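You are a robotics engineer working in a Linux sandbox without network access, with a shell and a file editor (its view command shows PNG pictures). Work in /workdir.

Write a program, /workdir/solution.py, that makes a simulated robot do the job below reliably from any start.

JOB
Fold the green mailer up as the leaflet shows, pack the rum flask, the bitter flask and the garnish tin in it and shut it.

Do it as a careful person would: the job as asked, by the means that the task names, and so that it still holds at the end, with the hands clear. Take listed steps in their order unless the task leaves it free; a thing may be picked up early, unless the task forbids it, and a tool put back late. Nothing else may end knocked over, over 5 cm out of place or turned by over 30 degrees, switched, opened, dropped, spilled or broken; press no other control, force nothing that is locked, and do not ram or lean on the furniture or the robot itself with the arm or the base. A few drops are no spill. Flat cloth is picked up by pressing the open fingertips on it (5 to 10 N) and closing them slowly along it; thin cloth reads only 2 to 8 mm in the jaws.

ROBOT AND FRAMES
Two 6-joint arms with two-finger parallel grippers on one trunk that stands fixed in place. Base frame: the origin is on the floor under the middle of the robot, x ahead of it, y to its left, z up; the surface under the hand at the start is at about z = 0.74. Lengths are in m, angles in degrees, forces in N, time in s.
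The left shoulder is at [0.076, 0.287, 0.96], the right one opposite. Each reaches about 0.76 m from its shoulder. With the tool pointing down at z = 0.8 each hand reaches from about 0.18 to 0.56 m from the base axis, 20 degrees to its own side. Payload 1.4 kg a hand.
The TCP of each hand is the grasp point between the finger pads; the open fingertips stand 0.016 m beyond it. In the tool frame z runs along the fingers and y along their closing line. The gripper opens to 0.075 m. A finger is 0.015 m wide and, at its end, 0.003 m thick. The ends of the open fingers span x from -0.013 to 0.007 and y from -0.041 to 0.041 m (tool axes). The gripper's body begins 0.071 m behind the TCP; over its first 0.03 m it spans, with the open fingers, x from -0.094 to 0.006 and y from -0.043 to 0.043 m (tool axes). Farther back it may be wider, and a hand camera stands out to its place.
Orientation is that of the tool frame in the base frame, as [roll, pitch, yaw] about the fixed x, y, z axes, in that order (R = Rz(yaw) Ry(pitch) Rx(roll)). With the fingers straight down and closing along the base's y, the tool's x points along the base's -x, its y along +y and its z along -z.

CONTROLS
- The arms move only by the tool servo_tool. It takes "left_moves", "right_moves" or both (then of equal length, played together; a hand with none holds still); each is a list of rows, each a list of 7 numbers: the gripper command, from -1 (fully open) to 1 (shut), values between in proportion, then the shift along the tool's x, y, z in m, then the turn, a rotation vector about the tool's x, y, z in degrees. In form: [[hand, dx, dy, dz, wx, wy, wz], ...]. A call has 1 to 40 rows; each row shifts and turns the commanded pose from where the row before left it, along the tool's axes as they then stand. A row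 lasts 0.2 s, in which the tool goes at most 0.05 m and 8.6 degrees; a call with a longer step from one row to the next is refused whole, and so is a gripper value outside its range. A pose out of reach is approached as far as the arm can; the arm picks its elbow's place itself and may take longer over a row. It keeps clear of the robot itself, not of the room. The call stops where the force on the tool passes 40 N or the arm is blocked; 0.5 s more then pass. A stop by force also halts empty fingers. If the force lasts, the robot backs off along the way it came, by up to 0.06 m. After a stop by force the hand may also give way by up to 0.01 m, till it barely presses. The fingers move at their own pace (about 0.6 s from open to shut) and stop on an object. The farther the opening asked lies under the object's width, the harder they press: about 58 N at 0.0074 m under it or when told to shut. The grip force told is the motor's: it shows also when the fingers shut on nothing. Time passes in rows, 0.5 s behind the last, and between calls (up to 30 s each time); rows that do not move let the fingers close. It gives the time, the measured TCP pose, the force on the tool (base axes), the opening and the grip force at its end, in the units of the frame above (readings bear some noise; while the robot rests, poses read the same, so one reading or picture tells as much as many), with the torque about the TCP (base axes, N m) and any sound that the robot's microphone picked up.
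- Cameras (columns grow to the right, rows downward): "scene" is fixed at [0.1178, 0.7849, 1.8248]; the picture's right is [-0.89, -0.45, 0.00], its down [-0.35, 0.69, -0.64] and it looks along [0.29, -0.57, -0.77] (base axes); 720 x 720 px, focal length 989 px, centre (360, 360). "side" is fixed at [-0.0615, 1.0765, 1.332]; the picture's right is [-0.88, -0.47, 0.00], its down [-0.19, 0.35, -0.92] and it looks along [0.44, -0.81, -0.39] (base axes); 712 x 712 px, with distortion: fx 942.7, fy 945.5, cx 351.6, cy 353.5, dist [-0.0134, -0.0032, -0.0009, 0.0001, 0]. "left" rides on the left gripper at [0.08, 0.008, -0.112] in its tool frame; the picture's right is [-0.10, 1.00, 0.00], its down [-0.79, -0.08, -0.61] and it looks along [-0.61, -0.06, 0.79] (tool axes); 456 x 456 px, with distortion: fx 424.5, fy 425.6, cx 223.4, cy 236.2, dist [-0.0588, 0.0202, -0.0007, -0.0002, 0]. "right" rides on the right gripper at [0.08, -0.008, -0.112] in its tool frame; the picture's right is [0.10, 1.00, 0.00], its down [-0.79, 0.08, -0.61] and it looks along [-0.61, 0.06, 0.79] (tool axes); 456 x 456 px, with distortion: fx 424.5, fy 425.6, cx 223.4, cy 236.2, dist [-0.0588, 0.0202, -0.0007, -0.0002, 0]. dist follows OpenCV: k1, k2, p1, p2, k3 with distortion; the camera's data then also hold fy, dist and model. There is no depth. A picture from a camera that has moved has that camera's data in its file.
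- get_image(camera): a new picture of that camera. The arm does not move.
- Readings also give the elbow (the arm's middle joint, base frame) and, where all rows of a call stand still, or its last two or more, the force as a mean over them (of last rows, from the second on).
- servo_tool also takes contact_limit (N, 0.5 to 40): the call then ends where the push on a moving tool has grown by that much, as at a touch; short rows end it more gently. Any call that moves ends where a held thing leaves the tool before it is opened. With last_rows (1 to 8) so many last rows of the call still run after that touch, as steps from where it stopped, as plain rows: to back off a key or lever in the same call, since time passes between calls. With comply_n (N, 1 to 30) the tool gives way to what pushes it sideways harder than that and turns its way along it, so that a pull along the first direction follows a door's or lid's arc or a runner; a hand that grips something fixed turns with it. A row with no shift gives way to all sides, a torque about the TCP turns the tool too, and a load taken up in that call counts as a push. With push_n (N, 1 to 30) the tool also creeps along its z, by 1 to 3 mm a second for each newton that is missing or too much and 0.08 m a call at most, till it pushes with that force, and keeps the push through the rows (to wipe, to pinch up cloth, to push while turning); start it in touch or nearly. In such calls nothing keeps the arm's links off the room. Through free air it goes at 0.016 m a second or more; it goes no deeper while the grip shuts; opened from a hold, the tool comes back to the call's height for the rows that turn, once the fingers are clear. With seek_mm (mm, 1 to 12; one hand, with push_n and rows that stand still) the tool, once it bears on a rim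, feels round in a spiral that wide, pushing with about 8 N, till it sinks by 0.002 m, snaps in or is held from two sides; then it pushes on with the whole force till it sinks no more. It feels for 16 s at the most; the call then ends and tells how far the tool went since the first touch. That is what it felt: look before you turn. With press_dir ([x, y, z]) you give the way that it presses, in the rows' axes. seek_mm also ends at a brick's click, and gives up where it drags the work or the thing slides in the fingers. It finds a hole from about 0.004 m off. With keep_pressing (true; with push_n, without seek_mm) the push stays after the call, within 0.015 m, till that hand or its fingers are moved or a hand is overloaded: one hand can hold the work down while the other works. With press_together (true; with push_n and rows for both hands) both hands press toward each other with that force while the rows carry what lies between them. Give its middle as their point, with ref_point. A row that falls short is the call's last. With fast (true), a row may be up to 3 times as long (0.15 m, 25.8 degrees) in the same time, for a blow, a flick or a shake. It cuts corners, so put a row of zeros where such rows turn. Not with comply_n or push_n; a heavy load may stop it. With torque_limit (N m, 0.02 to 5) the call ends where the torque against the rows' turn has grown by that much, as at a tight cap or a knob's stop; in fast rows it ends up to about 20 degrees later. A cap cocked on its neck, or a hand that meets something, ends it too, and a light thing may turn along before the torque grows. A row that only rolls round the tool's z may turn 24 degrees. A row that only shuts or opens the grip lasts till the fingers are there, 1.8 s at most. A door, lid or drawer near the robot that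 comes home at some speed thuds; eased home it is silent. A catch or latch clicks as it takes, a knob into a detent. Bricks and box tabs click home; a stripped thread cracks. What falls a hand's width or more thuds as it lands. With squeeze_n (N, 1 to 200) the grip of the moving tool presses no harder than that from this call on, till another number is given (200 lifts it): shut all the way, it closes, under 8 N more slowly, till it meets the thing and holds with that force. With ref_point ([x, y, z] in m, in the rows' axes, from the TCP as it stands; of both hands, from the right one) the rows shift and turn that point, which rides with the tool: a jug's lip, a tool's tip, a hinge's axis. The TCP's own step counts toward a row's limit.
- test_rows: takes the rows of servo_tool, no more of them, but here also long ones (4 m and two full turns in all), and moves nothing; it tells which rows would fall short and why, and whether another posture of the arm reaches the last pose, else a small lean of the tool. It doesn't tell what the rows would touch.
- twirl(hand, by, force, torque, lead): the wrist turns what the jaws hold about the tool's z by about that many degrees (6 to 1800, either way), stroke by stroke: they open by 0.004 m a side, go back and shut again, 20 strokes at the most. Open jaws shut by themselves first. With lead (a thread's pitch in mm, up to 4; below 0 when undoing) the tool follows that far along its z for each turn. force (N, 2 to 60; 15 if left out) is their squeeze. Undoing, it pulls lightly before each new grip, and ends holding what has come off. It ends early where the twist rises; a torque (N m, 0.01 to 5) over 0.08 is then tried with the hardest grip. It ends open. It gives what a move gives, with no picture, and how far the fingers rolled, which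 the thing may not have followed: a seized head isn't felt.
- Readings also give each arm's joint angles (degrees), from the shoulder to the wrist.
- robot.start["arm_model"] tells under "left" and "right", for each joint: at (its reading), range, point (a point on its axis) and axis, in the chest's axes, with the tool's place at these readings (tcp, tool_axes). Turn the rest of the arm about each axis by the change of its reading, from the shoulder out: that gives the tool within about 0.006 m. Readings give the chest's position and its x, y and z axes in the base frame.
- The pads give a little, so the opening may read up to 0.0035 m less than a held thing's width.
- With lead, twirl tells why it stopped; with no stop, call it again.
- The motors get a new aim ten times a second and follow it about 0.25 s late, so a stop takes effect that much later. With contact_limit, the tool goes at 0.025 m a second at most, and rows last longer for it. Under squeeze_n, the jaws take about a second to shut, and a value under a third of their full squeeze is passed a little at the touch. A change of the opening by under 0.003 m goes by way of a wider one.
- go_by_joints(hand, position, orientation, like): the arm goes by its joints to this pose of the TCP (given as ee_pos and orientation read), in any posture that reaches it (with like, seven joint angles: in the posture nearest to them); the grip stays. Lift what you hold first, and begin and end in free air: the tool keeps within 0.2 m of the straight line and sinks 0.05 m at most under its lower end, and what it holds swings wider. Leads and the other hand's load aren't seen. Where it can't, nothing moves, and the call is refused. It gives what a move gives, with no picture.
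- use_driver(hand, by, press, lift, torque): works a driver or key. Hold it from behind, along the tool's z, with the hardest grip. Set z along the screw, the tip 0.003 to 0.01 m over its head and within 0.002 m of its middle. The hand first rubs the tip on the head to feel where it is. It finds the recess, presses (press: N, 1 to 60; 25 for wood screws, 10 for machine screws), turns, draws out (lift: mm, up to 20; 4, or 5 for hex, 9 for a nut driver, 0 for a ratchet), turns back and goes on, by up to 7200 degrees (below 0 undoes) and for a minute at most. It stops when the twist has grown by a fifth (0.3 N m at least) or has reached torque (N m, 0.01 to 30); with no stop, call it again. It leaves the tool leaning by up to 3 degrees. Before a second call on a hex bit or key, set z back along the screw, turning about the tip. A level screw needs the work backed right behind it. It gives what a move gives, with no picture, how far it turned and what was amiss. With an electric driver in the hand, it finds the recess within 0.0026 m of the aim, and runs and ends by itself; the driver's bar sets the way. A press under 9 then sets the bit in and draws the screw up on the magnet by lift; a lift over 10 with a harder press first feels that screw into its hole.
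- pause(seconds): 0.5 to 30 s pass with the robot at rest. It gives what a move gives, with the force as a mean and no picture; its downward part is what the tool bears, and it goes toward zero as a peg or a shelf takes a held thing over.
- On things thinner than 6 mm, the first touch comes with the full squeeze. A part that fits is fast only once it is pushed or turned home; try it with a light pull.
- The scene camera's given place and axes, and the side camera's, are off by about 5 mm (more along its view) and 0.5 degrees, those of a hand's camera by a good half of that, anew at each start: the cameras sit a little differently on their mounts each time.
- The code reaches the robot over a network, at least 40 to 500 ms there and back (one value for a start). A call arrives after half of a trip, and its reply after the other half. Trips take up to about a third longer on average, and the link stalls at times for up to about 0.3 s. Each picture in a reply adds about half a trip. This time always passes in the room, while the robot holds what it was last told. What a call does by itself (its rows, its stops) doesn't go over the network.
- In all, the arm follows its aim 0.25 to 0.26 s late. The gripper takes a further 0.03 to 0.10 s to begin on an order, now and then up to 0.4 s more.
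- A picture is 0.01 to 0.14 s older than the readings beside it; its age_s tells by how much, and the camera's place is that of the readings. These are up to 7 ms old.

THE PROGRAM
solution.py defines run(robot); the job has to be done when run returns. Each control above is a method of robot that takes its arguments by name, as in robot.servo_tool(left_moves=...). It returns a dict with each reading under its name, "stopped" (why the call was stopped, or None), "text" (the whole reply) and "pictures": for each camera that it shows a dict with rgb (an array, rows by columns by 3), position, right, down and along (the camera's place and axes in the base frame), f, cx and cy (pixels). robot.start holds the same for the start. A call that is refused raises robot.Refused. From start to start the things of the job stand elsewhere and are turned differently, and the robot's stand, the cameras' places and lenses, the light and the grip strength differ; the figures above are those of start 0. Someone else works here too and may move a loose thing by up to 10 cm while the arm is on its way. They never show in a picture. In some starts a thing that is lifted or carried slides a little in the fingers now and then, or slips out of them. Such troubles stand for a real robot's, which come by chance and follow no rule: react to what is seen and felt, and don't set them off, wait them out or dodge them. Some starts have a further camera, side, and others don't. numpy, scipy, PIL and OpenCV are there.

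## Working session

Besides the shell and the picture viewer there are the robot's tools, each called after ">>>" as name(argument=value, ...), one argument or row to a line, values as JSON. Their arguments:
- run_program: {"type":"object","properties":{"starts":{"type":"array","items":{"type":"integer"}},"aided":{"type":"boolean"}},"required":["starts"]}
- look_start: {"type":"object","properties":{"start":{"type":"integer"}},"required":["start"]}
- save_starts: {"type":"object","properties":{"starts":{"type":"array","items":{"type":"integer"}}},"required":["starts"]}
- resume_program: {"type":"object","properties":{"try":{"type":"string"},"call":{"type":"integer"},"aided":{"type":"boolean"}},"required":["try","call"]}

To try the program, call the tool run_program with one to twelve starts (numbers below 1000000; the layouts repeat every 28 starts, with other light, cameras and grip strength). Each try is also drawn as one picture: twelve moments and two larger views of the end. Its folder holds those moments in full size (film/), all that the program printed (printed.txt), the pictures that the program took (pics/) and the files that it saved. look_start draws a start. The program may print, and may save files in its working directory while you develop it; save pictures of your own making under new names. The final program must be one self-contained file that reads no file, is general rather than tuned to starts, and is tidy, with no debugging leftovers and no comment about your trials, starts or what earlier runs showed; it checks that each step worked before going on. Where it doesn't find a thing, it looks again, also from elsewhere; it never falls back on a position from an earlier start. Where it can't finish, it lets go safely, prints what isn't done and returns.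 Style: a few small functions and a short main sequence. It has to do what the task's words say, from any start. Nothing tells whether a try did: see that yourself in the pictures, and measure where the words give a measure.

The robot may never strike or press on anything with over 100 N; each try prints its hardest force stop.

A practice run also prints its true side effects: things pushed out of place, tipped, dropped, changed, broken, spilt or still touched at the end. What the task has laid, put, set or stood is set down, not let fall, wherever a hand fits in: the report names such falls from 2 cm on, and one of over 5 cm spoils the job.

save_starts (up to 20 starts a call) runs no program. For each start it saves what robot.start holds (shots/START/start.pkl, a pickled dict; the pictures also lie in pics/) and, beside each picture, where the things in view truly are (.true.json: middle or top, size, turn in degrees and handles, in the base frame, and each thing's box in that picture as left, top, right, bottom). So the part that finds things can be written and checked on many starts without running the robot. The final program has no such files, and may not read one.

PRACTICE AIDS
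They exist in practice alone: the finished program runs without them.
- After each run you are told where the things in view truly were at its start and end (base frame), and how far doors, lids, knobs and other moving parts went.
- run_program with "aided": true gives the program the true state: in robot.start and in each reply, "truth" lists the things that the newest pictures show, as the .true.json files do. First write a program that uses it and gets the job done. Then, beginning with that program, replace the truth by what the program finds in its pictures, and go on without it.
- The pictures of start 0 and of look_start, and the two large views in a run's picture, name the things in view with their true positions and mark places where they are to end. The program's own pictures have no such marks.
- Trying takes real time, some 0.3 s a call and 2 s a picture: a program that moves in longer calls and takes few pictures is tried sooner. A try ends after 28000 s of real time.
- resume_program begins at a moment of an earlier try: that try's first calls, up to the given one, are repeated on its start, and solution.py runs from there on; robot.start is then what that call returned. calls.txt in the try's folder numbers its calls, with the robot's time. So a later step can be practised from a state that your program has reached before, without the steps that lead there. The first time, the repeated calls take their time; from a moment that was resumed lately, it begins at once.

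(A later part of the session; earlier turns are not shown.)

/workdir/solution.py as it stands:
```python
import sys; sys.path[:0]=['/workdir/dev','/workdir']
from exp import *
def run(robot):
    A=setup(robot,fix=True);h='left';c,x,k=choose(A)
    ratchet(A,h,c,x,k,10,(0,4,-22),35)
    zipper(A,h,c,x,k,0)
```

```bash
cd /workdir; cat dev/steps.py
```

```text
from aid import *
FIRST = frame((0.42, 0.21, TABLE))
WORK = frame((0.385, 0.245, TABLE), rot(Z, -90))
HAND = {-1: "left", 1: "right"}
NAME = {-1: "left ", 1: "right "}
LENGTH = {"front": 62.9, "flap": 56.6}


def mirrored(s, angles):
    """Hand angles given for the box's right side, for side s."""
    right, back, camera = angles
    return (right, back, camera) if s > 0 else (-right, back, -180 - camera)


def at(B, s, tip, angles, width=0.0, finger=None, push=(0, 0, 0)):
    """hand_at for side s, given as for the right side."""
    m = np.array([s, 1, 1])
    return hand_at(B, m * tip, mirrored(s, angles), width, None if finger is None else m * finger, m * push)


def backed(spot, mm, width=None):
    """The hand drawn back along its fingers."""
    return Spot(spot.pose @ frame(-Z * mm / 1000), spot.width if width is None else width)


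def raised(spot, mm, width=None):
    return Spot(frame(Z * mm / 1000) @ spot.pose, spot.width if width is None else width)


def shifted(spot, B, mm):
    return Spot(frame(B[:3, :3] @ mm / 1000) @ spot.pose, spot.width)


def between(keys, t):
    """The row of keys {t: values} at t."""
    ts = sorted(keys)
    return np.array([np.interp(t, ts, column) for column in np.array([keys[k] for k in ts], float).T])


def about(point, axis, deg):
    p = np.asarray(point) / 1000
    return frame(p, rot(axis, deg)) @ frame(-p)


def park(A, *hands):
    A.travel({h: Spot(frame((.3, -.2 if h == 'right' else .42, .95), axes(-Z + .3 * X, -X)), 0) for h in hands})


def pin(A, h, spot, force=20):
    """Presses the shut fingertips on the card; spot(z, push) gives the hand's place."""
    A.move({h: [spot(14, (0, 0, 0))]})
    A.move({h: [spot(0, (0, 0, 0))]}, step=5, settle=1)
    A.move({h: [spot(CARD, (0, 0, -force))]}, step=8, settle=1)


def unpin(A, h, mm=40):
    A.move({h: [raised(A.spot[h], 0)]}, step=10)
    A.move({h: [raised(A.spot[h], mm)]})


def crease_frame(B, name):
    """A frame on the table at the middle of the front wall's or the flap's crease, the panel toward its -y."""
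    return B @ (frame((0, -0.0565, 0)) if name == "front" else frame((0, 0.2292, 0), rot(Z, 180)))


def ratchet(A, h, name, x, camera):
    """Creases a flat panel: one finger pins beside its crease while the other levers its edge up."""
    for n in range(6):
        E = crease_frame(A.B, name)
        P = lambda z, a, w, push=(0, 0, 0): hand_at(E, (x, 6.5, z), (0, a, camera), w, Y, push)
        if n == 0: A.travel({h: P(60, 0, 75)})
        A.move({h: [P(10, -2, 75)]}); A.move({h: [P(-1, -2, 75)]}, step=5, settle=1)
        A.move({h: [P(2.8, -3, 75, (0, 0, -20))]}, step=8, settle=1)
        F, shut = (0, 6, -22), LENGTH[name] - 18
        A.move({h: [P(2.8, -3, LENGTH[name] + 7, F)._replace(width=shut)]}, settle=4, squeeze_n=18 if n == 0 else 14)
        w = A.width(h)
        A.move({h: [P(2.8, a, w, F)._replace(width=shut) for a in (9, 18, 27)]}, turn=3); w2 = A.width(h)
        A.move({h: [P(2.8, 24, w, (0, 0, -12))._replace(width=75)]}, settle=2)
        A.move({h: [P(15, 10, 75)]}, settle=1); rep(A, 'rest w %.0f %.0f' % (w, w2), '', name)
        A.folds[name] += 8; look(A)
        if A.folds[name] > 15: break
    A.move({h: [P(40, 0, 75)]})


def pinch_low(A, h, x, camera):
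    """Slips a finger under the front wall's raised edge, pinches the wall and stands it up."""
    B, th, lam = A.B, A.folds['front'], 38
    e = on_panel('front', {'front': th}, x, -119.4, 1.4); tip = np.array([x, e[1] + (e[2] - 3) * np.tan(np.radians(lam)), 3])
    Q = lambda p, w: hand_at(B, p, (0, -lam, camera), w, -Y)
    A.move({h: [Q(tip + (0, -30, 25), 45), Q(tip + (0, -22, 0), 45)]})
    A.move({h: [Q(tip + (0, -1, 0), 45)]}, step=8)
    A.move({h: [Q(tip + (0, -1, 0), 20)]}, step=4, settle=1, squeeze_n=200)
    A.jaws(h, 0); rep(A, 'clamp', h[0], 'front')
    r = 63 - (e[2] - 3) / np.cos(np.radians(lam))
    R = lambda a, t: hand_at(B, on_panel('front', {'front': a}, x, -56.5 - r), (0, t - 90, camera))
    A.move({h: [R(90 - lam, 90 - lam)] + [R(a, a) for a in (60, 70, 80, 90)]}, step=8, settle=1); rep(A, 'upright', h[0], 'front')
    A.folds['front'] = 87; look(A)


def carry(A, h, goal):
    B = A.B; G = np.linalg.inv(B) @ A.pose(h)
    w, d = turn_of(goal[:3, :3] @ B[:3, :3].T), goal[:3, 3] - B[:3, 3]
    A.B = goal
    A.move({h: [Spot(frame(B[:3, 3] + d * t + Z * z, rot(Z, w[2] * t) @ B[:3, :3]) @ G, 0)
                for t, z in ((0, .004), (.25, .004), (.5, .004), (.75, .004), (1, .004), (1, 0))]}, step=15, turn=6, settle=1)
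    rep(A, 'carried', h[0], 'front'); look(A)


def let_go_wall(A, h, lean=20):
    """Leans the held front wall outward, then opens the hand, giving way as the wall springs back."""
    B, T = A.B, A.spot[h].pose
    leant = lambda a: Spot(B @ about((0, -56.5, 1.4), X, a) @ np.linalg.inv(B) @ T, 0)
    A.move({h: [leant(lean / 2), leant(lean)]}, step=12)
    A.move({h: [shifted(leant(lean), B, (0, -5 * k, 0))._replace(width=10 * k) for k in range(1, 5)]}, settle=2)
    A.move({h: [backed(A.spot[h], 50)]}); rep(A, 'free', '', 'front')
    A.folds['front'] = 46; look(A)


def pinch_wall(A, h, x, camera, lean=20):
    """Pinches the creased front wall and stands it up."""
    B, th = A.B, A.folds['front']
    R = lambda a, t, w=0: hand_at(B, on_panel('front', {'front': a}, x, -56.5 - 42), (-15, -t, camera), w)
    A.travel({h: raised(R(th, 0, 45), 60)}); A.move({h: [backed(R(th, lean, 45), 35)]}); A.move({h: [R(th, lean, 45)]}, step=15, settle=1)
    A.jaws(h, 0, squeeze_n=200); rep(A, 'clamp', h[0], 'front')
    A.move({h: [R(90 - t, t) for t in (lean, lean / 2, 0)]}, step=12, settle=1); rep(A, 'upright', h[0], 'front')
    A.folds['front'] = 87; look(A)


SWEEP = {0: (-35, 50, 180), 30: (-30, 45, 180), 45: (-30, 45, 180), 75: (-15, 28, 180), 100: (-10, 25, 180)}


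def raise_back(A):
    """The right hand pins the base while the left one, hooked under the flap, folds the back wall over."""
    behind = lambda a, y=272, under=-4: hand_at(A.B, on_panel('lid', {'back': a}, -30, y, under), between(SWEEP, a))
    base = lambda z, push: hand_at(A.B, (0, 0, z), (-20, -40, 185), push=push)
    out = lambda: shifted(behind(0), A.B, (0, 35, 0))
    A.travel({'right': base(70, (0, 0, 0)), 'left': raised(out(), 40)})
    pin(A, 'right', base); rep(A, 'pin', 'r', 'front'); look(A)
    A.move({'left': [out()]}); A.move({'left': [behind(0)]}, step=10, settle=1); rep(A, 'under', 'l', 'flap', 'lid', 'back')
    for a in ((8, 16, 24, 32, 40), (50, 60, 70, 80, 90, 103)):
        A.folds.update(back=a[-1] - 18, lid=10, flap=25)
        A.move({'left': [behind(b) for b in a]}, step=20); rep(A, 'fold%d' % a[-1], 'lr', 'flap', 'lid', 'back')
    A.folds.update(back=41, lid=0)
    A.move({'left': [behind(b) for b in (85, 70, 55, 40)] + [behind(40, 218, 6)]}); rep(A, 'rest', 'l', 'flap', 'lid', 'back')
    for a in ((55, 70, 85, 100), (112, 122)):
        A.folds.update(back=a[-1] - 6, lid=10, flap=20)
        A.move({'left': [behind(b, 218 - (b - 40) / 4, 3) for b in a]}, step=20); rep(A, 'fold%d' % a[-1], 'lr', 'flap', 'lid', 'back')
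    A.folds.update(back=58, lid=0)
    A.move({'left': [behind(b, 222, 3) for b in (100, 85, 70, 55)] + [behind(50, 250, 3)]}, settle=1); rep(A, 'rest', 'l', 'flap', 'lid', 'back', 'front')
    unpin(A, 'right', 60); look(A)
    top = on_panel('flap', A.folds, -30, 286)
    A.move({'left': [hand_at(A.B, top + (0, 35, -20), (-25, 15, 180)), hand_at(A.B, top + (0, 20, 25), (-30, 0, 180))]})
    park(A, 'right')
    A.move({'left': [hand_at(A.B, top + (0, -120, 25), (-30, 0, 180))]}); rep(A, 'over', '', 'back')


OUTER = (33, -5, -90)
LID = {50: (68, -15, -90, 16), 70: (68, 10, -65, 12), 90: (60, 15, -60, 9), 110: (45, 15, -60, 5), 160: (45, 15, -60, 2)}


def hover(A, s):
    """Takes a hand to its waiting place beside the box, clear of the standing lid."""
    A.travel({HAND[s]: at(A.B, s, (185, -20, 110), (20, -12, -15))})


def pin_side(A, s):
    hover(A, s)
    spot = lambda z, push: at(A.B, s, (155, 10, z), OUTER, push=push)
    A.travel({HAND[s]: shifted(spot(60, (0, 0, 0)), A.B, (15 * s, 0, 0))})
    pin(A, HAND[s], spot); rep(A, 'pin', HAND[s][0]); look(A)


def behind_lid(A, a, x=100, y=182, off=0, force=0, s=1):
    *angles, under = between(LID, a)
    return at(A.B, s, on_panel('lid', {'back': a}, x, y, under + off), angles, push=(0, 0, -force))


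def overbend_back(A):
    pin_side(A, -1)
    a0 = A.folds['back'] - 3
    out = shifted(behind_lid(A, a0), A.B, (65, 0, 0))
    A.travel({'right': backed(out, 40)}); A.move({'right': [out, behind_lid(A, a0)]}, step=20); rep(A, 'behind', 'r', 'back')
    A.folds['back'] = 135
    A.move({'right': [behind_lid(A, b) for b in (70, 85, 100, 115, 126, 136)]}, step=15); A.move({'right': [behind_lid(A, 136, 72, 126)]}, step=12)
    A.folds['back'] = 150
    A.move({'right': [behind_lid(A, b, 72, 126, 0, f) for b, f in ((143, 6), (150, 13), (154, 22))]}, step=6, settle=5); wait(A, 12); rep(A, 'fold', 'r', 'back', 'lid', 'right back ear')
    A.folds['back'] = 86
    A.move({'right': [behind_lid(A, b, 72, 126) for b in (150, 140, 125, 110, 95, 80)] + [behind_lid(A, 78, 72, 126, 4)]}, step=15)
    A.move({'right': [shifted(A.spot['right'], A.B, (110, 5, 10))]})
    unpin(A, 'left'); hover(A, -1); hover(A, 1); snap(A); rep(A, 'rest', '', 'back', 'lid', 'right wing', 'right back ear'); look(A)


def hold_front(A, s, force=10):
    """Pinches the front wall toward side s, stands it up and presses the box on the table with it."""
    h, th = HAND[s], A.folds['front']
    R = lambda a, t, w=0, f=0: at(A.B, s, on_panel('front', {'front': a}, 45, -56.5 - 40), (30, -t, 0), w, push=(0, 0, -f))
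    lean = min(90 - th, 20)
    A.travel({h: backed(R(th, lean, 40), 55)}); A.move({h: [R(th, lean, 40)]}, step=15, settle=1)
    A.jaws(h, 0, squeeze_n=200); rep(A, 'clamp', h[0], 'front')
    A.move({h: [R(90 - lean, lean), R(80, 10), R(88, 2)]}, step=12, settle=1)
    A.folds['front'] = 88; look(A)
    A.move({h: [R(88, 2, 0, force)]}, step=8, settle=1); rep(A, 'held', h[0], 'front'); look(A)


EARS = {"back": {0: (48, 10, -80), 30: (48, 5, -85), 60: (48, -17, -105), 75: (45, -27, -125), 90: (40, -36, -135),
                 120: (25, -48, -130), 150: (17, -56, -138), 175: (5, -58, -138)},
        "front": {60: (15, -40, -135), 90: (25, -35, -135), 120: (30, -30, -135), 140: (40, -25, -135), 158: (45, -15, -125)}}


def fold_ear(A, s, wall):
    h, ear, k = HAND[s], NAME[s] + wall + ' ear', 1 if wall == 'back' else -1
    def behind(a, off=0):
        tip = on_panel(ear, {wall: A.folds[wall], ear: a}, s * 137, k * 70.5, 4 + off)
        return hand_at(A.B, tip, mirrored(s, between(EARS[wall], a)))
    a0 = min(A.folds[ear], 0)
    out = shifted(behind(a0, 8), A.B, (40 * s, 0, 0))
    A.travel({h: raised(out, 70)}); A.move({h: [out, behind(a0, 8)]}, step=20); rep(A, 'behind', h[0], ear)
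    for a in ((0, 20, 40, 60, 75, 90, 105, 120), (135, 150, 165, 178)):
        A.folds[ear] = min(a[-1], 170)
        A.move({h: [behind(b) for b in a]}, step=10, settle=8 if a[-1] > 170 else 1); rep(A, 'fold%d' % a[-1], h[0], ear, wall)
    A.folds[ear] = 95
    A.move({h: [behind(b) for b in (160, 140, 120, 100, 80)] + [behind(75, 4)]}, step=15)
    A.move({h: [shifted(A.spot[h], A.B, (25 * s, 0, 70))]}); hover(A, s); snap(A); rep(A, 'rest', '', ear, wall); look(A)


def stand_back(A, s):
    h = HAND[s]; P = lambda a: behind_lid(A, a, s=s)
    a0 = min(A.folds['back'], 84) - 6
    out = shifted(P(a0), A.B, (65 * s, 0, 0))
    A.travel({h: backed(out, 40)}); A.move({h: [out, P(a0)]}, step=20)
    A.move({h: [P(89)]}, step=6, settle=2); rep(A, 'pushed', h[0], 'back', 'lid')
    A.folds['back'] = 87
    A.move({h: [P(78)]}, step=10); A.move({h: [shifted(A.spot[h], A.B, (85 * s, 0, 0))]})
    hover(A, s); snap(A); rep(A, 'rest', '', 'back', NAME[s] + 'back ear', NAME[s] + 'front ear'); look(A)


def let_go_front(A, s):
    h = HAND[s]
    A.move({h: [Spot(A.spot[h].pose, 0)]}, step=8); A.jaws(h, 30)
    A.move({h: [backed(A.spot[h], 70)]}); hover(A, s); A.folds['front'] = 84; snap(A); rep(A, 'let go', '', 'front', 'back'); look(A)


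def wait(A, t):
    if not dry(A.robot): A.robot.pause(seconds=t)


def polar(x, z, r, deg):
    return np.array([x + r * np.cos(np.radians(deg)), 0, z + r * np.sin(np.radians(deg))])


def tip_box(A, s, edge, deg):
    """The holding hand tips the box over its far edge, so that side s rises."""
    h = HAND[-s]; held = A.spot[h]
    A.move({h: [Spot(held.pose, 0)]}, step=8)
    A.move({h: [Spot(A.B @ about((-s * edge, 0, 0), Y, -s * deg) @ np.linalg.inv(A.B) @ held.pose, 0)]}, step=8, settle=1)
    return held


def roll_side(A, s):
    h, n = HAND[s], NAME[s]; N = (n + 'outer', n + 'top', n + 'inner'); y = np.array([0, -10, 0])
    P = lambda tip, lean, front, w=0: at(A.B, s, tip + y, (lean, -front, -90), w, -X)
    A.travel({h: P((275, 0, 60), 50, 15)}); A.move({h: [P((265, 0, 12), 55, 15)]})
    held = tip_box(A, s, *((230, 5) if s > 0 else (100, 7))); rep(A, 'tipped', 'lr', 'front', *N)
    A.move({h: [P((208, 0, 10), 55, 15)]}, step=15)
    A.move({HAND[-s]: [Spot(held.pose, 0), held]}, step=8, settle=1); rep(A, 'under', 'lr', 'front', *N)
    for a in ((12, 20, 30, 45), (60, 75, 90, 100)):
        A.folds[N[0]] = min(90, a[-1] - 5)
        A.move({h: [P(polar(98.2, 1.4, 108, b), 55 - b * .25, 15 + b * .15) for b in a]}, step=15); rep(A, 'up%d' % a[-1], h[0], *N, 'back', 'lid', n + 'wing', n + 'back ear', n + 'front ear')
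    snap(A)
    ROLL = ((118, 44, 30, 0), (125, 44, 30, 62), (150, 46, 30, 66), (178, 52, 30, 70), (200, 58, 24, 69), (225, 62, 16, 55), (240, 61, 10, 42), (250, 60, 5, 30))
    for k in (ROLL[:2], ROLL[2:4], ROLL[4:6], ROLL[6:]):
        A.folds.update({N[1]: min(90, k[-1][0] - 90), N[2]: max(0, k[-1][0] - 180)})
        A.move({h: [P(polar(95, 66, r, b) + (0, 2, 0), lean, 30, w) for b, r, lean, w in k]}, step=8, settle=2); rep(A, 'roll%d' % k[-1][0], h[0], *N, 'back', 'front')
    latch(A, s)


def latch(A, s):
    h, n = HAND[s], NAME[s]; N = (n + 'outer', n + 'top', n + 'inner')
    S = lambda z, w=0: at(A.B, s, (95, -7, z), (0, -30, -90), w)
    for _ in range(3):
        A.move({h: [S(16)]}, step=4, settle=4, squeeze_n=200); text = A.last['text']; rep(A, 'squeezed', h[0], *N, 'back', 'front')
        A.folds.update(dict.fromkeys(N, 90))
        A.jaws(h, 0, squeeze_n=7); text += A.last['text']
        A.move({h: [S(10)]}, step=2, settle=2); text += A.last['text']; rep(A, 'dragged', h[0], *N)
        A.jaws(h, 30); text += A.last['text']
        if 'click' in text or dry(A.robot): break
    A.move({h: [backed(A.spot[h], 85)]}, squeeze_n=200); rep(A, 'free', '', *N)
    Q = lambda z, f=0: at(A.B, s, (90.5, -6, z), (0, -20, -45), push=(0, 0, -f))
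    A.move({h: [Q(85)]}, settle=2); A.move({h: [Q(69)]}, step=5, settle=1); rep(A, 'on', h[0], *N)
    A.move({h: [Q(65, 18)]}, step=8, settle=2); rep(A, 'pressed', h[0], *N)
    A.move({h: [Q(90)]}); hover(A, s); snap(A); rep(A, 'free', '', *N, 'back', 'front')


SECOND = frame((0.41, 0.16, TABLE), rot(Z, -90))


FINAL = frame((0.38, 0.16, TABLE), rot(Z, -60))
GOODS = {"rum flask": 42, "bitter flask": 42, "garnish tin": 48}


def item_frame(A, name):
    if dry(A.robot): return frame(({'r': (.614, -.35, .75), 'b': (.615, -.258, .75), 'g': (.616, -.166, .75)})[name[0]], rot(Z, 89))
    snap(A, 'right'); t = things(A).get(name) or {'rum flask': dict(centre=(.614, -.35), yaw=89), 'bitter flask': dict(centre=(.615, -.258), yaw=85), 'garnish tin': dict(centre=(.616, -.166), yaw=92)}[name]
    return frame((*t['centre'][:2], .75), rot(Z, t['yaw']))


def pack(A, name, x):
    h, w = 'right', GOODS[name]
    I = item_frame(A, name)
    G = lambda F, tip, width, tilt=0: hand_at(F @ about(tip, Y, tilt), tip, (0, -36, -90), width)
    I = max((I, I @ frame(R=rot(Z, 180))), key=lambda F: margin(h, G(F, (0, 4, 4), 0).pose))
    A.travel({h: G(I, (0, 4, 70), 70)}); A.move({h: [G(I, (0, 4, 30), 70)]}); A.move({h: [G(I, (0, 4, 4), 70)]}, step=10, settle=1)
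    A.jaws(h, 0, rows=6, squeeze_n=30); rep(A, 'grasp', 'r')
    A.move({h: [G(I, (0, 4, 30), 0), G(I, (0, 4, 80), 0)]}, step=20); rep(A, 'lifted', 'r')
    tilt = -15 * np.sign(x)
    A.travel({h: G(A.B, (200, -20, 95), 0)}); rep(A, 'way', 'r')
    low = 4 + CARD + w / 2 * np.sin(np.radians(abs(tilt)))
    A.move({h: [G(A.B, (x / 2, 0, 95), 0), G(A.B, (x * .8, 5, 60), 0, tilt), G(A.B, (x, 8, low + 15), 0, tilt)]}, step=25); rep(A, 'over', 'r')
    A.move({h: [G(A.B, (x, 8, low), 0, tilt)]}, step=6, settle=1); rep(A, 'down', 'r')
    A.jaws(h, w + 4); rep(A, 'open', 'r')
    A.move({h: [G(A.B, (x * .9, 5, 40), w + 4, tilt), G(A.B, (x / 2, -5, 95), w + 7), G(A.B, (200, -20, 100), w + 7)]}); snap(A); rep(A, 'out', 'r'); look(A)
    if not dry(A.robot):
        for n in GOODS:
            if n in things(A): t = things(A)[n]; print('   ', n, (apply(np.linalg.inv(A.B), t['centre']) * 1000).round(), t['yaw'])


WINGS = {1: {0: (55, -20, -30), 30: (55, -20, -30), 60: (55, -50, -60), 145: (55, -50, -60), 170: (55, -65, -60)},
         -1: {0: (-55, 10, -195), 30: (-70, -5, -165), 60: (-70, -20, -150), 120: (-70, -20, -150), 145: (-55, -35, -150), 170: (-40, -50, -150)}}
GIVE = {-10: (87, 0), 0: (88, 0), 15: (92, 6), 45: (92, 6), 90: (90, 0), 120: (85, -3), 170: (83, -10)}


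def fold_wing(A, s, end=168):
    h, wing = HAND[s], NAME[s] + 'wing'
    def behind(a, off=0, give=True):
        back, lid = between(GIVE, a) if give else (87, 0)
        return hand_at(A.B, on_panel(wing, {'back': back, 'lid': lid, wing: a}, s * 130, 178, 4 + off), between(WINGS[s], a))
    out = shifted(behind(-10, 8), A.B, (45 * s, 0, 0))
    A.travel({h: shifted(out, A.B, (20 * s, -40, 20))}); A.move({h: [out, behind(-10, 8)]}, step=20); rep(A, 'behind', h[0], wing, 'back', 'lid')
    for a in ((0, 15, 30, 45, 60, 75, 90, 105, 120), (135, 150, 160, end)):
        A.folds[wing] = min(a[-1], 163); A.folds['back'], A.folds['lid'] = between(GIVE, a[-1])
        A.move({h: [behind(b) for b in a]}, step=10, settle=1); rep(A, 'fold%d' % a[-1], h[0], wing, 'back', 'lid')
    A.folds.update({wing: 92, 'back': 85, 'lid': 0})
    A.move({h: [behind(b, 0, False) for b in (150, 130, 110, 90, 75)]}, step=15)
    A.move({h: [shifted(A.spot[h], A.B, (50 * s, -10, 10))]}); hover(A, s); snap(A); rep(A, 'rest', '', wing, 'back', 'lid'); look(A)


def crease_flap(A, h='left', end=95, hold=5):
    back = A.folds['back'] = 87
    R = lambda a, w=0: hand_at(A.B, on_panel('flap', {'back': back, 'flap': a}, 0, 229.2 + 22), (-15, 90 - back - a, 180), w)
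    A.travel({h: shifted(backed(R(0, 50), 50), A.B, (-90, -40, 0))}); A.move({h: [backed(R(0, 50), 50), R(0, 50)]}, step=15, settle=1)
    A.jaws(h, 0, squeeze_n=200); rep(A, 'clamp', h[0], 'flap', 'lid', 'back')
    for a in ((10, 20, 30, 40, 50), (60, 70, 80, end)):
        A.folds['flap'] = a[-1]
        A.move({h: [R(b) for b in a]}, turn=5, settle=1); rep(A, 'fold%d' % a[-1], h[0], 'flap', 'lid', 'back')
    snap(A); wait(A, hold); rep(A, 'held', h[0], 'flap', 'lid', 'back')
    A.folds['flap'] = 52
    A.move({h: [R(b) for b in (80, 65, 52)]}); A.jaws(h, 35); A.move({h: [backed(A.spot[h], 55)]})
    hover(A, -1); snap(A); rep(A, 'rest', '', 'flap', 'lid', 'back'); look(A)


def shut(A, h='left'):
    N, w = ('flap', 'lid', 'back', 'front'), 58; park(A, 'right')
    folds = lambda g, phi: {'back': 90, 'lid': 90 - g, 'flap': phi}
    def F(g, phi, f=0, off=0, s=37, most=20):
        lean = min(g - np.degrees(np.arcsin(s * np.sin(np.radians(phi)) / (w - 2))), most)
        return hand_at(A.B, on_panel('flap', folds(g, phi), 0, 229.2 + s, 1.5 + off), (0, lean, 180), w, -Y, push=(0, f * .4, -f))
    g0, p0 = 180 - A.folds['back'] - A.folds['lid'], A.folds['flap']
    first = lambda off: F(g0, p0, 0, off, 44, -15)
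    A.travel({h: shifted(first(35), A.B, (-90, -20, 0))}); A.move({h: [first(30), first(3)]}, step=15); rep(A, 'on', h[0], *N)
    A.folds.update(folds(65, 76)); A.move({h: [F(75, 64, 2, s=43, most=-5), F(65, 76, 3, s=40, most=8)]}, step=8); rep(A, 'shut65', h[0], *N)
    for k in (((56, 90, 4),), ((53, 105, 6),), ((50, 120, 8),), ((42, 122, 8), (34, 122, 8)), ((27, 120, 7), (22, 117, 6), (18, 114, 6))):
        A.folds.update(folds(*k[-1][:2]))
        A.move({h: [F(*v) for v in k]}, step=6, turn=4, settle=1); rep(A, 'shut%d' % k[-1][0], h[0], *N)
    snap(A)
    L = lambda g, r, off=0, f=0, w=72, x=0: hand_at(A.B, on_panel('lid', folds(g, 0), x, 119.5 + r, 2 + off), (0, 0, 180), w, Y, push=(0, 0, -f))
    A.move({h: [L(17, 45, 0, 8)]}, step=4, turn=4, settle=1); rep(A, 'open', h[0], *N)
    A.move({h: [L(8, 47, 0, 12)]}, step=4, settle=2); rep(A, 'deep', h[0], *N)
    A.move({h: [L(8, 47, 10), L(8, 88, 14)]}, step=12, settle=1); rep(A, 'off', h[0], *N)
    A.folds.update(folds(0, 90))
    A.move({h: [L(g, 88, 0, 4) for g in (8, 4, 0)]}, step=6, settle=1); rep(A, 'press', h[0], *N)
    A.move({h: [L(0, 88, 0, 6)]}, settle=2); rep(A, 'pressed', h[0], *N); wait(A, 8)
    A.move({h: [L(0, 88, 25)]}, step=10); rep(A, 'off', h[0], *N)
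    W = lambda y, z: hand_at(A.B, (-25, y, z), (0, -20, 180))
    A.move({h: [W(-85, 90), W(-80, 55), W(-70, 55)]}); A.move({h: [W(-59, 55)]}, step=3, settle=2); rep(A, 'wall', h[0], *N)
    A.move({h: [W(-80, 58), W(-80, 100)]})
    hover(A, -1); snap(A); snap(A, 'scene'); rep(A, 'end', '', *N); wait(A, 10); rep(A, 'end', '', *N)
```

```bash
cd /workdir; cat dev/vision.py dev/goods.py dev/aid.py
```

```text
from scipy.optimize import least_squares
from core import *

View = namedtuple("View", "rgb green clear K pose noise")


def dense(outline, spacing=4.0):
    corners = np.c_[outline, np.zeros(len(outline))]
    return np.vstack([np.linspace(a, b, 1 + int(np.linalg.norm(b - a) / spacing), endpoint=False)
                      for a, b in zip(corners, np.roll(corners, -1, 0))])


RIMS = {name: dense(panel[3]) for name, panel in PANELS.items()}
CUTS = np.cumsum([len(rim) for rim in RIMS.values()])[:-1]


def camera_pose(picture):
    return frame(picture["position"], axes(picture["along"], picture["right"]))


def project(K, pose, points):
    p = (points - pose[:3, 3]) @ pose[:3, :3]
    return np.clip(p[:, :2] / np.maximum(p[:, 2:], 0.01) @ K[:2, :2] + K[:2, 2], -8000, 8000)


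def make_view(picture, pose, parts, noise):
    """An undistorted picture, with how green each pixel is and where no part of the robot hides the table."""
    K = np.array([[picture["f"], 0, picture["cx"] - 0.5], [0, picture.get("fy") or picture["f"], picture["cy"] - 0.5], Z])
    dist = np.zeros(5) if picture.get("dist") is None else np.array(picture["dist"], float)
    rgb = cv2.undistort(np.ascontiguousarray(picture["rgb"], np.uint8), K, dist)
    clear = cv2.undistort(np.full(rgb.shape[:2], 255, np.uint8), K, dist) // 255
    for part in parts:
        if ((part - pose[:3, 3]) @ pose[:3, 2]).min() > 0.02:
            cv2.fillConvexPoly(clear, cv2.convexHull(project(K, pose, part).astype(np.int32)), 0)
    clear = cv2.erode(clear, np.ones((7, 7), np.uint8), borderValue=0)
    colour = np.log(cv2.GaussianBlur(rgb.astype(np.float32), (0, 0), 0.7) + 6)
    return View(rgb, np.clip((colour[..., 1] - colour[..., 0] - 0.08) / 0.14, 0, 1), clear, K, pose, noise)


def rims(B, folds):
    """Points along all panels' outlines, and each one's offset to a face of its panel."""
    frames = panel_frames(folds)
    points = np.vstack([apply(frames[name], rim) for name, rim in RIMS.items()])
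    faces = np.vstack([np.tile(frames[name][:3, 2] * CARD / 2, (len(rim), 1)) for name, rim in RIMS.items()])
    return apply(B, points / 1000), faces @ B[:3, :3].T / 1000


def drawn(shape, pixels):
    mask = np.zeros(shape, np.uint8)
    for outline in np.split(pixels, CUTS):
        cv2.fillPoly(mask, [np.round(outline * 8).astype(np.int32)], 1, shift=3)
    return mask.astype(np.float32)


def edge_gaps(view, pixels, reach):
    """The outline points on the mailer's silhouette, their outward normals, and how far out the green really ends."""
    tangent = np.vstack([np.roll(p, -1, 0) - np.roll(p, 1, 0) for p in np.split(pixels, CUTS)])
    normal = tangent[:, ::-1] * (1, -1) / (np.linalg.norm(tangent, axis=1, keepdims=True) + 1e-9)
    mask = drawn(view.green.shape, pixels)

    def sample(image, steps):
        spots = (pixels[:, None] + normal[:, None] * steps[:, None]).astype(np.float32)
        return cv2.remap(image, spots, None, cv2.INTER_LINEAR)
    outward = sample(cv2.morphologyEx(mask, cv2.MORPH_CLOSE, np.ones((7, 7))), np.array([-2.0, 2.0])) @ (1, -1)
    steps = np.arange(-reach, reach + 1.0)
    clear = sample(view.clear.astype(np.float32), steps) > 0.99
    used = np.flatnonzero((abs(outward) > 0.9) & clear[:, reach - 3:reach + 4].all(1))
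    gaps = (sample(view.green - mask, steps) * clear).sum(1) + 0.5
    return used, (normal * np.sign(outward)[:, None])[used], gaps[used]


Fit = namedtuple("Fit", "B folds poses spread share count information")


def fit(views, B, folds, slack, reaches):
    """Moves the mailer, its folds and the cameras till its silhouette lies on the green's edge in all views.

    slack is how far off each may be: {"place": mm, "yaw": degrees, fold: degrees}."""
    names = [name for name in slack if name in PANELS]
    n = 3 + len(names)
    prior = np.r_[[slack["place"]] * 2, slack["yaw"], [slack[name] for name in names],
                  np.ravel([[v.noise[0]] * 3 + [v.noise[1]] * 3 + [0.5] for v in views])]
    mailer = lambda x: (B @ nudge(np.array([0, 0, x[2], x[0], x[1], 0])),
                        {**folds, **{name: folds[name] + d for name, d in zip(names, x[3:])}})

    def pixels(view, shape, y):
        (points, faces), pose = shape, view.pose @ nudge(y)
        near = np.sign(((view.pose[:3, 3] - points) * faces).sum(1, keepdims=True))
        return project(view.K, pose, points + near * faces)
    x = np.zeros(len(prior))
    for reach in reaches:
        shape, shapes = rims(*mailer(x)), [rims(*mailer(x + d)) for d in np.eye(len(x))[:n] * 0.01]
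        information, pull, errors = np.diag(prior ** -2.0), -x / prior ** 2, []
        for i, view in enumerate(views):
            own = np.arange(7) + n + 7 * i
            now = pixels(view, shape, x[own])
            used, normal, gaps = edge_gaps(view, now, reach)
            moved = [pixels(view, s, x[own]) for s in shapes] + [pixels(view, shape, x[own] + d) for d in np.eye(7)[:6] * 0.01]
            J = np.zeros((len(used), len(x)))
            J[:, np.r_[:n, own]] = np.array([((p - now)[used] * normal).sum(1) * 100 for p in moved] + [np.ones(len(used))]).T
            error = gaps - x[own[6]]
            weight = 1 / (1 + (3 * error / reach) ** 2) ** (2 if reach < 6 else 1) / max(4.0, reach)
            information, pull = information + J.T * weight @ J, pull + J.T * weight @ error
            errors += list(abs(error))
        x = x + np.linalg.solve(information, pull)
    spread = dict(zip(["x", "y", "yaw"] + names, np.sqrt(np.diag(np.linalg.inv(information)))))
    poses = [view.pose @ nudge(y) for view, y in zip(views, x[n:].reshape(-1, 7))]
    return Fit(*mailer(x), poses, spread, np.mean(np.array(errors + [9]) < 1.5), len(errors), information[n:n + 6, n:n + 6])


def top_view(view, image, centre, half, cell):
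    """The image laid out on the level plane through centre: rows run along y, columns along x, `half` cells each way."""
    x, y = np.meshgrid(*[np.arange(-half, half + 1) * cell] * 2)
    pixels = project(view.K, view.pose, centre + np.c_[x.ravel(), y.ravel(), np.zeros(x.size)])
    return cv2.remap(image, pixels.reshape(*x.shape, 2).astype(np.float32), None, cv2.INTER_LINEAR)


def search(view, B, folds, turn, half=130, cell=0.005):
    """Where on the table, within `turn` degrees of B, the mailer's silhouette covers the green best."""
    seen = top_view(view, (2 * view.green - 1) * view.clear, B[:3, 3], half, cell)
    eye, found = view.pose[:3, 3], []
    for yaw in np.arange(-turn, turn + 1, 4):
        turned = B @ frame(R=rot(Z, yaw))
        rays = rims(turned, folds)[0] - eye
        shadow = eye + rays * (TABLE - eye[2]) / rays[:, 2:]
        score = cv2.filter2D(seen, -1, drawn((161, 161), (shadow - B[:3, 3])[:, :2] / cell + 80), borderType=cv2.BORDER_CONSTANT)
        _, best, _, spot = cv2.minMaxLoc(score)
        found.append((best, frame([*(np.array(spot) - half) * cell, 0]) @ turned))
    return max(found, key=lambda f: f[0])[1]
from vision import *

BOARD, WOOD = 0.75, (185, 145, 90)
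Good = namedtuple("Good", "width cap place likeness parts")
BODY, LABEL = ((-20, 20), (-33, 33), (2, 19)), ((-15, 15), (-18, 18), (20, 20))
GOODS = {"rum flask": Good(42, 20, -55, 0.35, [((70, 27, 10), BODY), ((34, 36, 32), LABEL)]),
         "bitter flask": Good(42, 20, 55, 0.6, [((172, 34, 14), BODY), ((46, 58, 36), LABEL)]),
         "garnish tin": Good(48, 0, 0, 0.6, [((205, 168, 24), ((-23, 23), (-42, 42), (1, 18)))])}


def tones(rgb):
    """Brightness, redness and yellowness, on scales that a change of light only shifts."""
    return np.log(np.float32(rgb) + 12) @ np.float32([(0, 2, 0), (0.5, -2, 1.2), (0, 0, -1.2)])


def corners(box):
    return np.array(list(product(*box))) / 1000


def match(view, good, I, reach, cell, yaws):
    """How well (1 at best) and where the good's likeness fits the view, within reach of I and at these turns."""
    top, eye, n, half = I[:3, 3] + 0.02 * Z, view.pose[:3, 3], int(0.064 / cell), int(reach / cell)
    seen, clear = (top_view(view, image, top, half + n, cell) for image in (tones(view.rgb), view.clear))
    seen = (seen - np.median(seen[clear >= clear.max()], axis=0)) * clear[..., None]
    found = []
    for yaw in yaws:
        turned, likeness = I @ frame(R=rot(Z, yaw)), np.full((2 * n + 1, 2 * n + 1, 3), WOOD, np.uint8)
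        for colour, box in good.parts:
            rays = apply(turned, corners(box)) - eye
            shadow = (eye + rays * (top[2] - eye[2]) / rays[:, 2:] - top)[:, :2] / cell + n
            cv2.fillConvexPoly(likeness, cv2.convexHull(np.int32(np.round(shadow * 8))), colour, shift=3)
        around = cv2.dilate(np.float32((likeness != WOOD).any(2)), np.ones((3, 3)), iterations=round(0.008 / cell))
        likeness = cv2.GaussianBlur(tones(likeness) - tones(WOOD), (0, 0), 0.7)
        misfit = cv2.matchTemplate((seen ** 2).sum(2), around, cv2.TM_CCORR) - 2 * cv2.matchTemplate(seen, likeness, cv2.TM_CCORR)
        _, best, _, spot = cv2.minMaxLoc(-misfit / (likeness ** 2).sum())
        found.append((best, frame([*(np.array(spot) - half) * cell, 0]) @ turned))
    return max(found, key=lambda f: f[0])


def yellowness(view, I):
    """How yellow the view is where a flask at I would have its cap."""
    points = apply(I, corners((range(-6, 7, 3), range(41, 54, 3), (14,))))
    pixels = np.float32(project(view.K, view.pose, points))[None]
    return cv2.remap(tones(view.rgb)[..., 2], pixels, None, cv2.INTER_LINEAR).mean()


def spot_good(view, good, near, reach):
    """The frame of the good's body, +y toward any cap, on the level of `near` and within reach of it; or None."""
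    I = match(view, good, frame(near), reach, 0.004, range(0, 180, 15))[1]
    I = match(view, good, I, 0.012, 0.002, range(-16, 17, 4))[1]
    score, I = match(view, good, I, 0.004, 0.001, range(-3, 4))
    print('spot', good.place, round(score, 2), I[:3, 3].round(3), round(yellowness(view, I) - yellowness(view, I @ frame(R=rot(Z, 180))), 2))  #D
    return max(I, I @ frame(R=rot(Z, 180)), key=lambda F: yellowness(view, F)) if score > good.likeness else None
from eyes import *
import eyes,goods,pickle,os,glob,sys
np.set_printoptions(suppress=True,linewidth=200)
NAMES={'front':'front wall','back':'back wall','lid':'lid','flap':'tuck flap'}
for s in('left ','right '): NAMES.update({s+'front ear':s+'front ear',s+'back ear':s+'back ear',s+'wing':s+'lid wing',s+'outer':s+'outer wall',s+'top':s+'wall top',s+'inner':s+'inner wall'})
def dry(r): return type(r).__name__=='Dry'
def things(truth): return {t['name']:t for t in truth or []}
def true_folds(truth):
    t=things(truth); return {k:t['green mailer '+v]['now'] for k,v in NAMES.items() if 'green mailer '+v in t}
def true_box(truth,full=False):
    t=things(truth);f=true_folds(truth);F=panel_frames(f);P=[];Q=[];
    if len([n for n in f if PANELS[n][0]=='base'])+('green mailer' in t)<2: return None
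    if 'green mailer' in t: P.append([0,0,1.4]);Q.append(t['green mailer']['centre'])
    for n in f:
        par,pt,out,poly=PANELS[n];p=par
        while p!='base' and p in f: p=PANELS[p][0]
        if p!='base': continue
        poly=np.array(poly);P.append(apply(F[n],[*(poly.min(0)+poly.max(0))/2,0]));Q.append(t['green mailer '+NAMES[n]]['centre'])
    full=full and len(P)>3
    P=np.array(P)/1000;Q=np.array(Q);p,q=P-P.mean(0),Q-Q.mean(0)
    if full:
        R=Rotation.align_vectors(q,p)[0].as_matrix();return frame(Q.mean(0)-R@P.mean(0),R)
    R=rot(Z,np.degrees(np.arctan2((p[:,0]*q[:,1]-p[:,1]*q[:,0]).sum(),(p[:,:2]*q[:,:2]).sum())))
    return frame([*(Q.mean(0)-R@P.mean(0))[:2],TABLE],R)
def short(n): return n.replace('left ','l').replace('right ','r').replace(' ear','E').replace('front','fr').replace('back','bk')
def nums(v,k=0): return ' '.join(('%.*f'%(k,x)).replace('-0','0') if round(x,k)==0 else '%.*f'%(k,x) for x in v)
def truth_of(A): return getattr(A.robot,'truth',None)
def log(*a):
    with open('log.txt','a') as g: print(*a,file=g)
def where():
    f,o=sys._getframe(),[]
    while f:
        if os.path.basename(f.f_code.co_filename) in('steps.py','solution.py','exp.py','main.py') and f.f_code.co_name not in('run','persist','approach','<lambda>'): o.append('%s:%d'%(f.f_code.co_name,f.f_lineno))
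        f=f.f_back
    return o[0] if o else ''
def states(f):
    out=[]
    with open(f,'rb') as g:
        try:
            while True: out.append(pickle.load(g))
        except EOFError: return out
def recall(run,call,start='*'):
    return [v for v in states(glob.glob('/workdir/runs/%03d_start%s/state.pkl'%(run,start))[0]) if v['calls']<=call][-1]|{'calls':call}
class Logged:
    def __init__(s,robot): s.r=robot;s.start=robot.start;s.Refused=robot.Refused;s.truth=robot.start.get('truth');s.told={};s.fresh={}
    def __getattr__(s,n):
        def f(**k):
            A=s.A
            with open('state.pkl','ab') as g: pickle.dump({k:v for k,v in A.__dict__.items() if k not in('robot','last','lens','seen')}|{'truth':s.truth,'next':n,'where':where(),'last':{k:v for k,v in A.last.items() if k not in('pictures','truth')}},g)
            r=getattr(s.r,n)(**k);A.calls+=1
            if n!='get_image': s.fresh={}
            s.fresh.update(things(r.get('truth')));s.truth=list(s.fresh.values())
            if n=='servo_tool' and hasattr(A,'W'): A.last=r;s.rep([h for h in SIDE if h+'_moves' in k],r)
            return r
        return f
    def rep(s,hands,r):
        A=s.A;B=A.B;T=true_box(s.truth,True);o=['#%d'%A.calls,where()]
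        for h in hands: o.append('%s[%s]e[%s]F[%s]w%.1f'%(h[0],nums(A.tip(h,B)),nums(A.tip(h,B)-apply(inv(B)@A.spot[h].pose,TIP)*1000),nums(B[:3,:3].T@r[h+'_wrist_force']),A.width(h)))
        for n,v in true_folds(s.truth).items():
            if abs(v-s.told.get(n,0))>1.5: s.told[n]=v;o.append('%s=%.0f'%(short(n),v))
        if T is not None:
            D=gap(B,A.W@T)
            if abs(D[3:]).max()>2.5 or abs(D[:3]).max()>1.5: o.append('box[%s|%s]'%(nums(D[3:]),nums(D[:3])))
        o+=[l[:170].upper() for l in r['text'].split('\n') if 'heard' in l or 'short by' in l]+[r['stopped'] or '']
        log(*o)
def watch(A,fix):
    plain=Bench.look
    def look(A,*loose):
        want=dict(A.folds);plain(A,*loose);tr=truth_of(A);T=true_box(tr);f=true_folds(tr);S=A.seen
        o=['  look',where(),'v%d n%d sh%.2f'%(len(S.poses),S.count,S.share)]
        if T is not None:
            D=gap(A.W@T,A.B)[[3,4,2]];o.append('err[%s]'%nums(D,1))
            if fix and(abs(D)>(4,4,2)).any(): A.B=A.W@T;o.append('FIXB')
        for n in want:
            if n in loose or abs(f.get(n,want[n])-want[n])>4:
                o.append('%s%s:%.0f>%.0f(%.0f)/%s'%('' if n in loose else '!',short(n),want[n],S.folds[n],S.spread.get(n,0),'%.0f'%f[n] if n in f else '?'))
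                if fix and n in f and abs(f[n]-A.folds[n])>6: A.folds[n]=f[n];o.append('FIX')
        log(*o)
    Bench.look=look
def setup(robot,resume=None,fix=False):
    if dry(robot): return robot.arms()
    L=Logged(robot);A=Bench.__new__(Bench);eyes.print=goods.print=log
    if resume:
        t=robot.start.get('clock') or robot.start['taken'];p=robot.start['left_ee_pos']
        st=min((v for f in glob.glob('/workdir/runs/%03d_start*/state.pkl'%resume) for v in states(f)[::-1]),key=lambda v:abs(v['last']['clock']-t)*.0001+norm(np.subtract(v['last']['left_ee_pos'],p))+norm(np.subtract(v['last']['right_ee_pos'],robot.start['right_ee_pos'])))
        A.__dict__.update(st);A.robot=L;A.last=robot.start;log('resume at',st['calls'],st['where'])
        import viz;P=viz.start(0)['pictures'];A.lens={h:make_view(P[h],A.mount[h],hand_parts(np.eye(4),75),None) for h in SIDE};L.A=A
    else:
        A.__init__(L);A.calls=0;L.A=A;calibrate(A);T=true_box(truth_of(A));A.W=np.eye(4) if T is None else A.B@inv(T);log('world',gap(np.eye(4),A.W).round(1),A.last['clock'])
        A.jaws('left',75,0)
    watch(A,fix);return A
```

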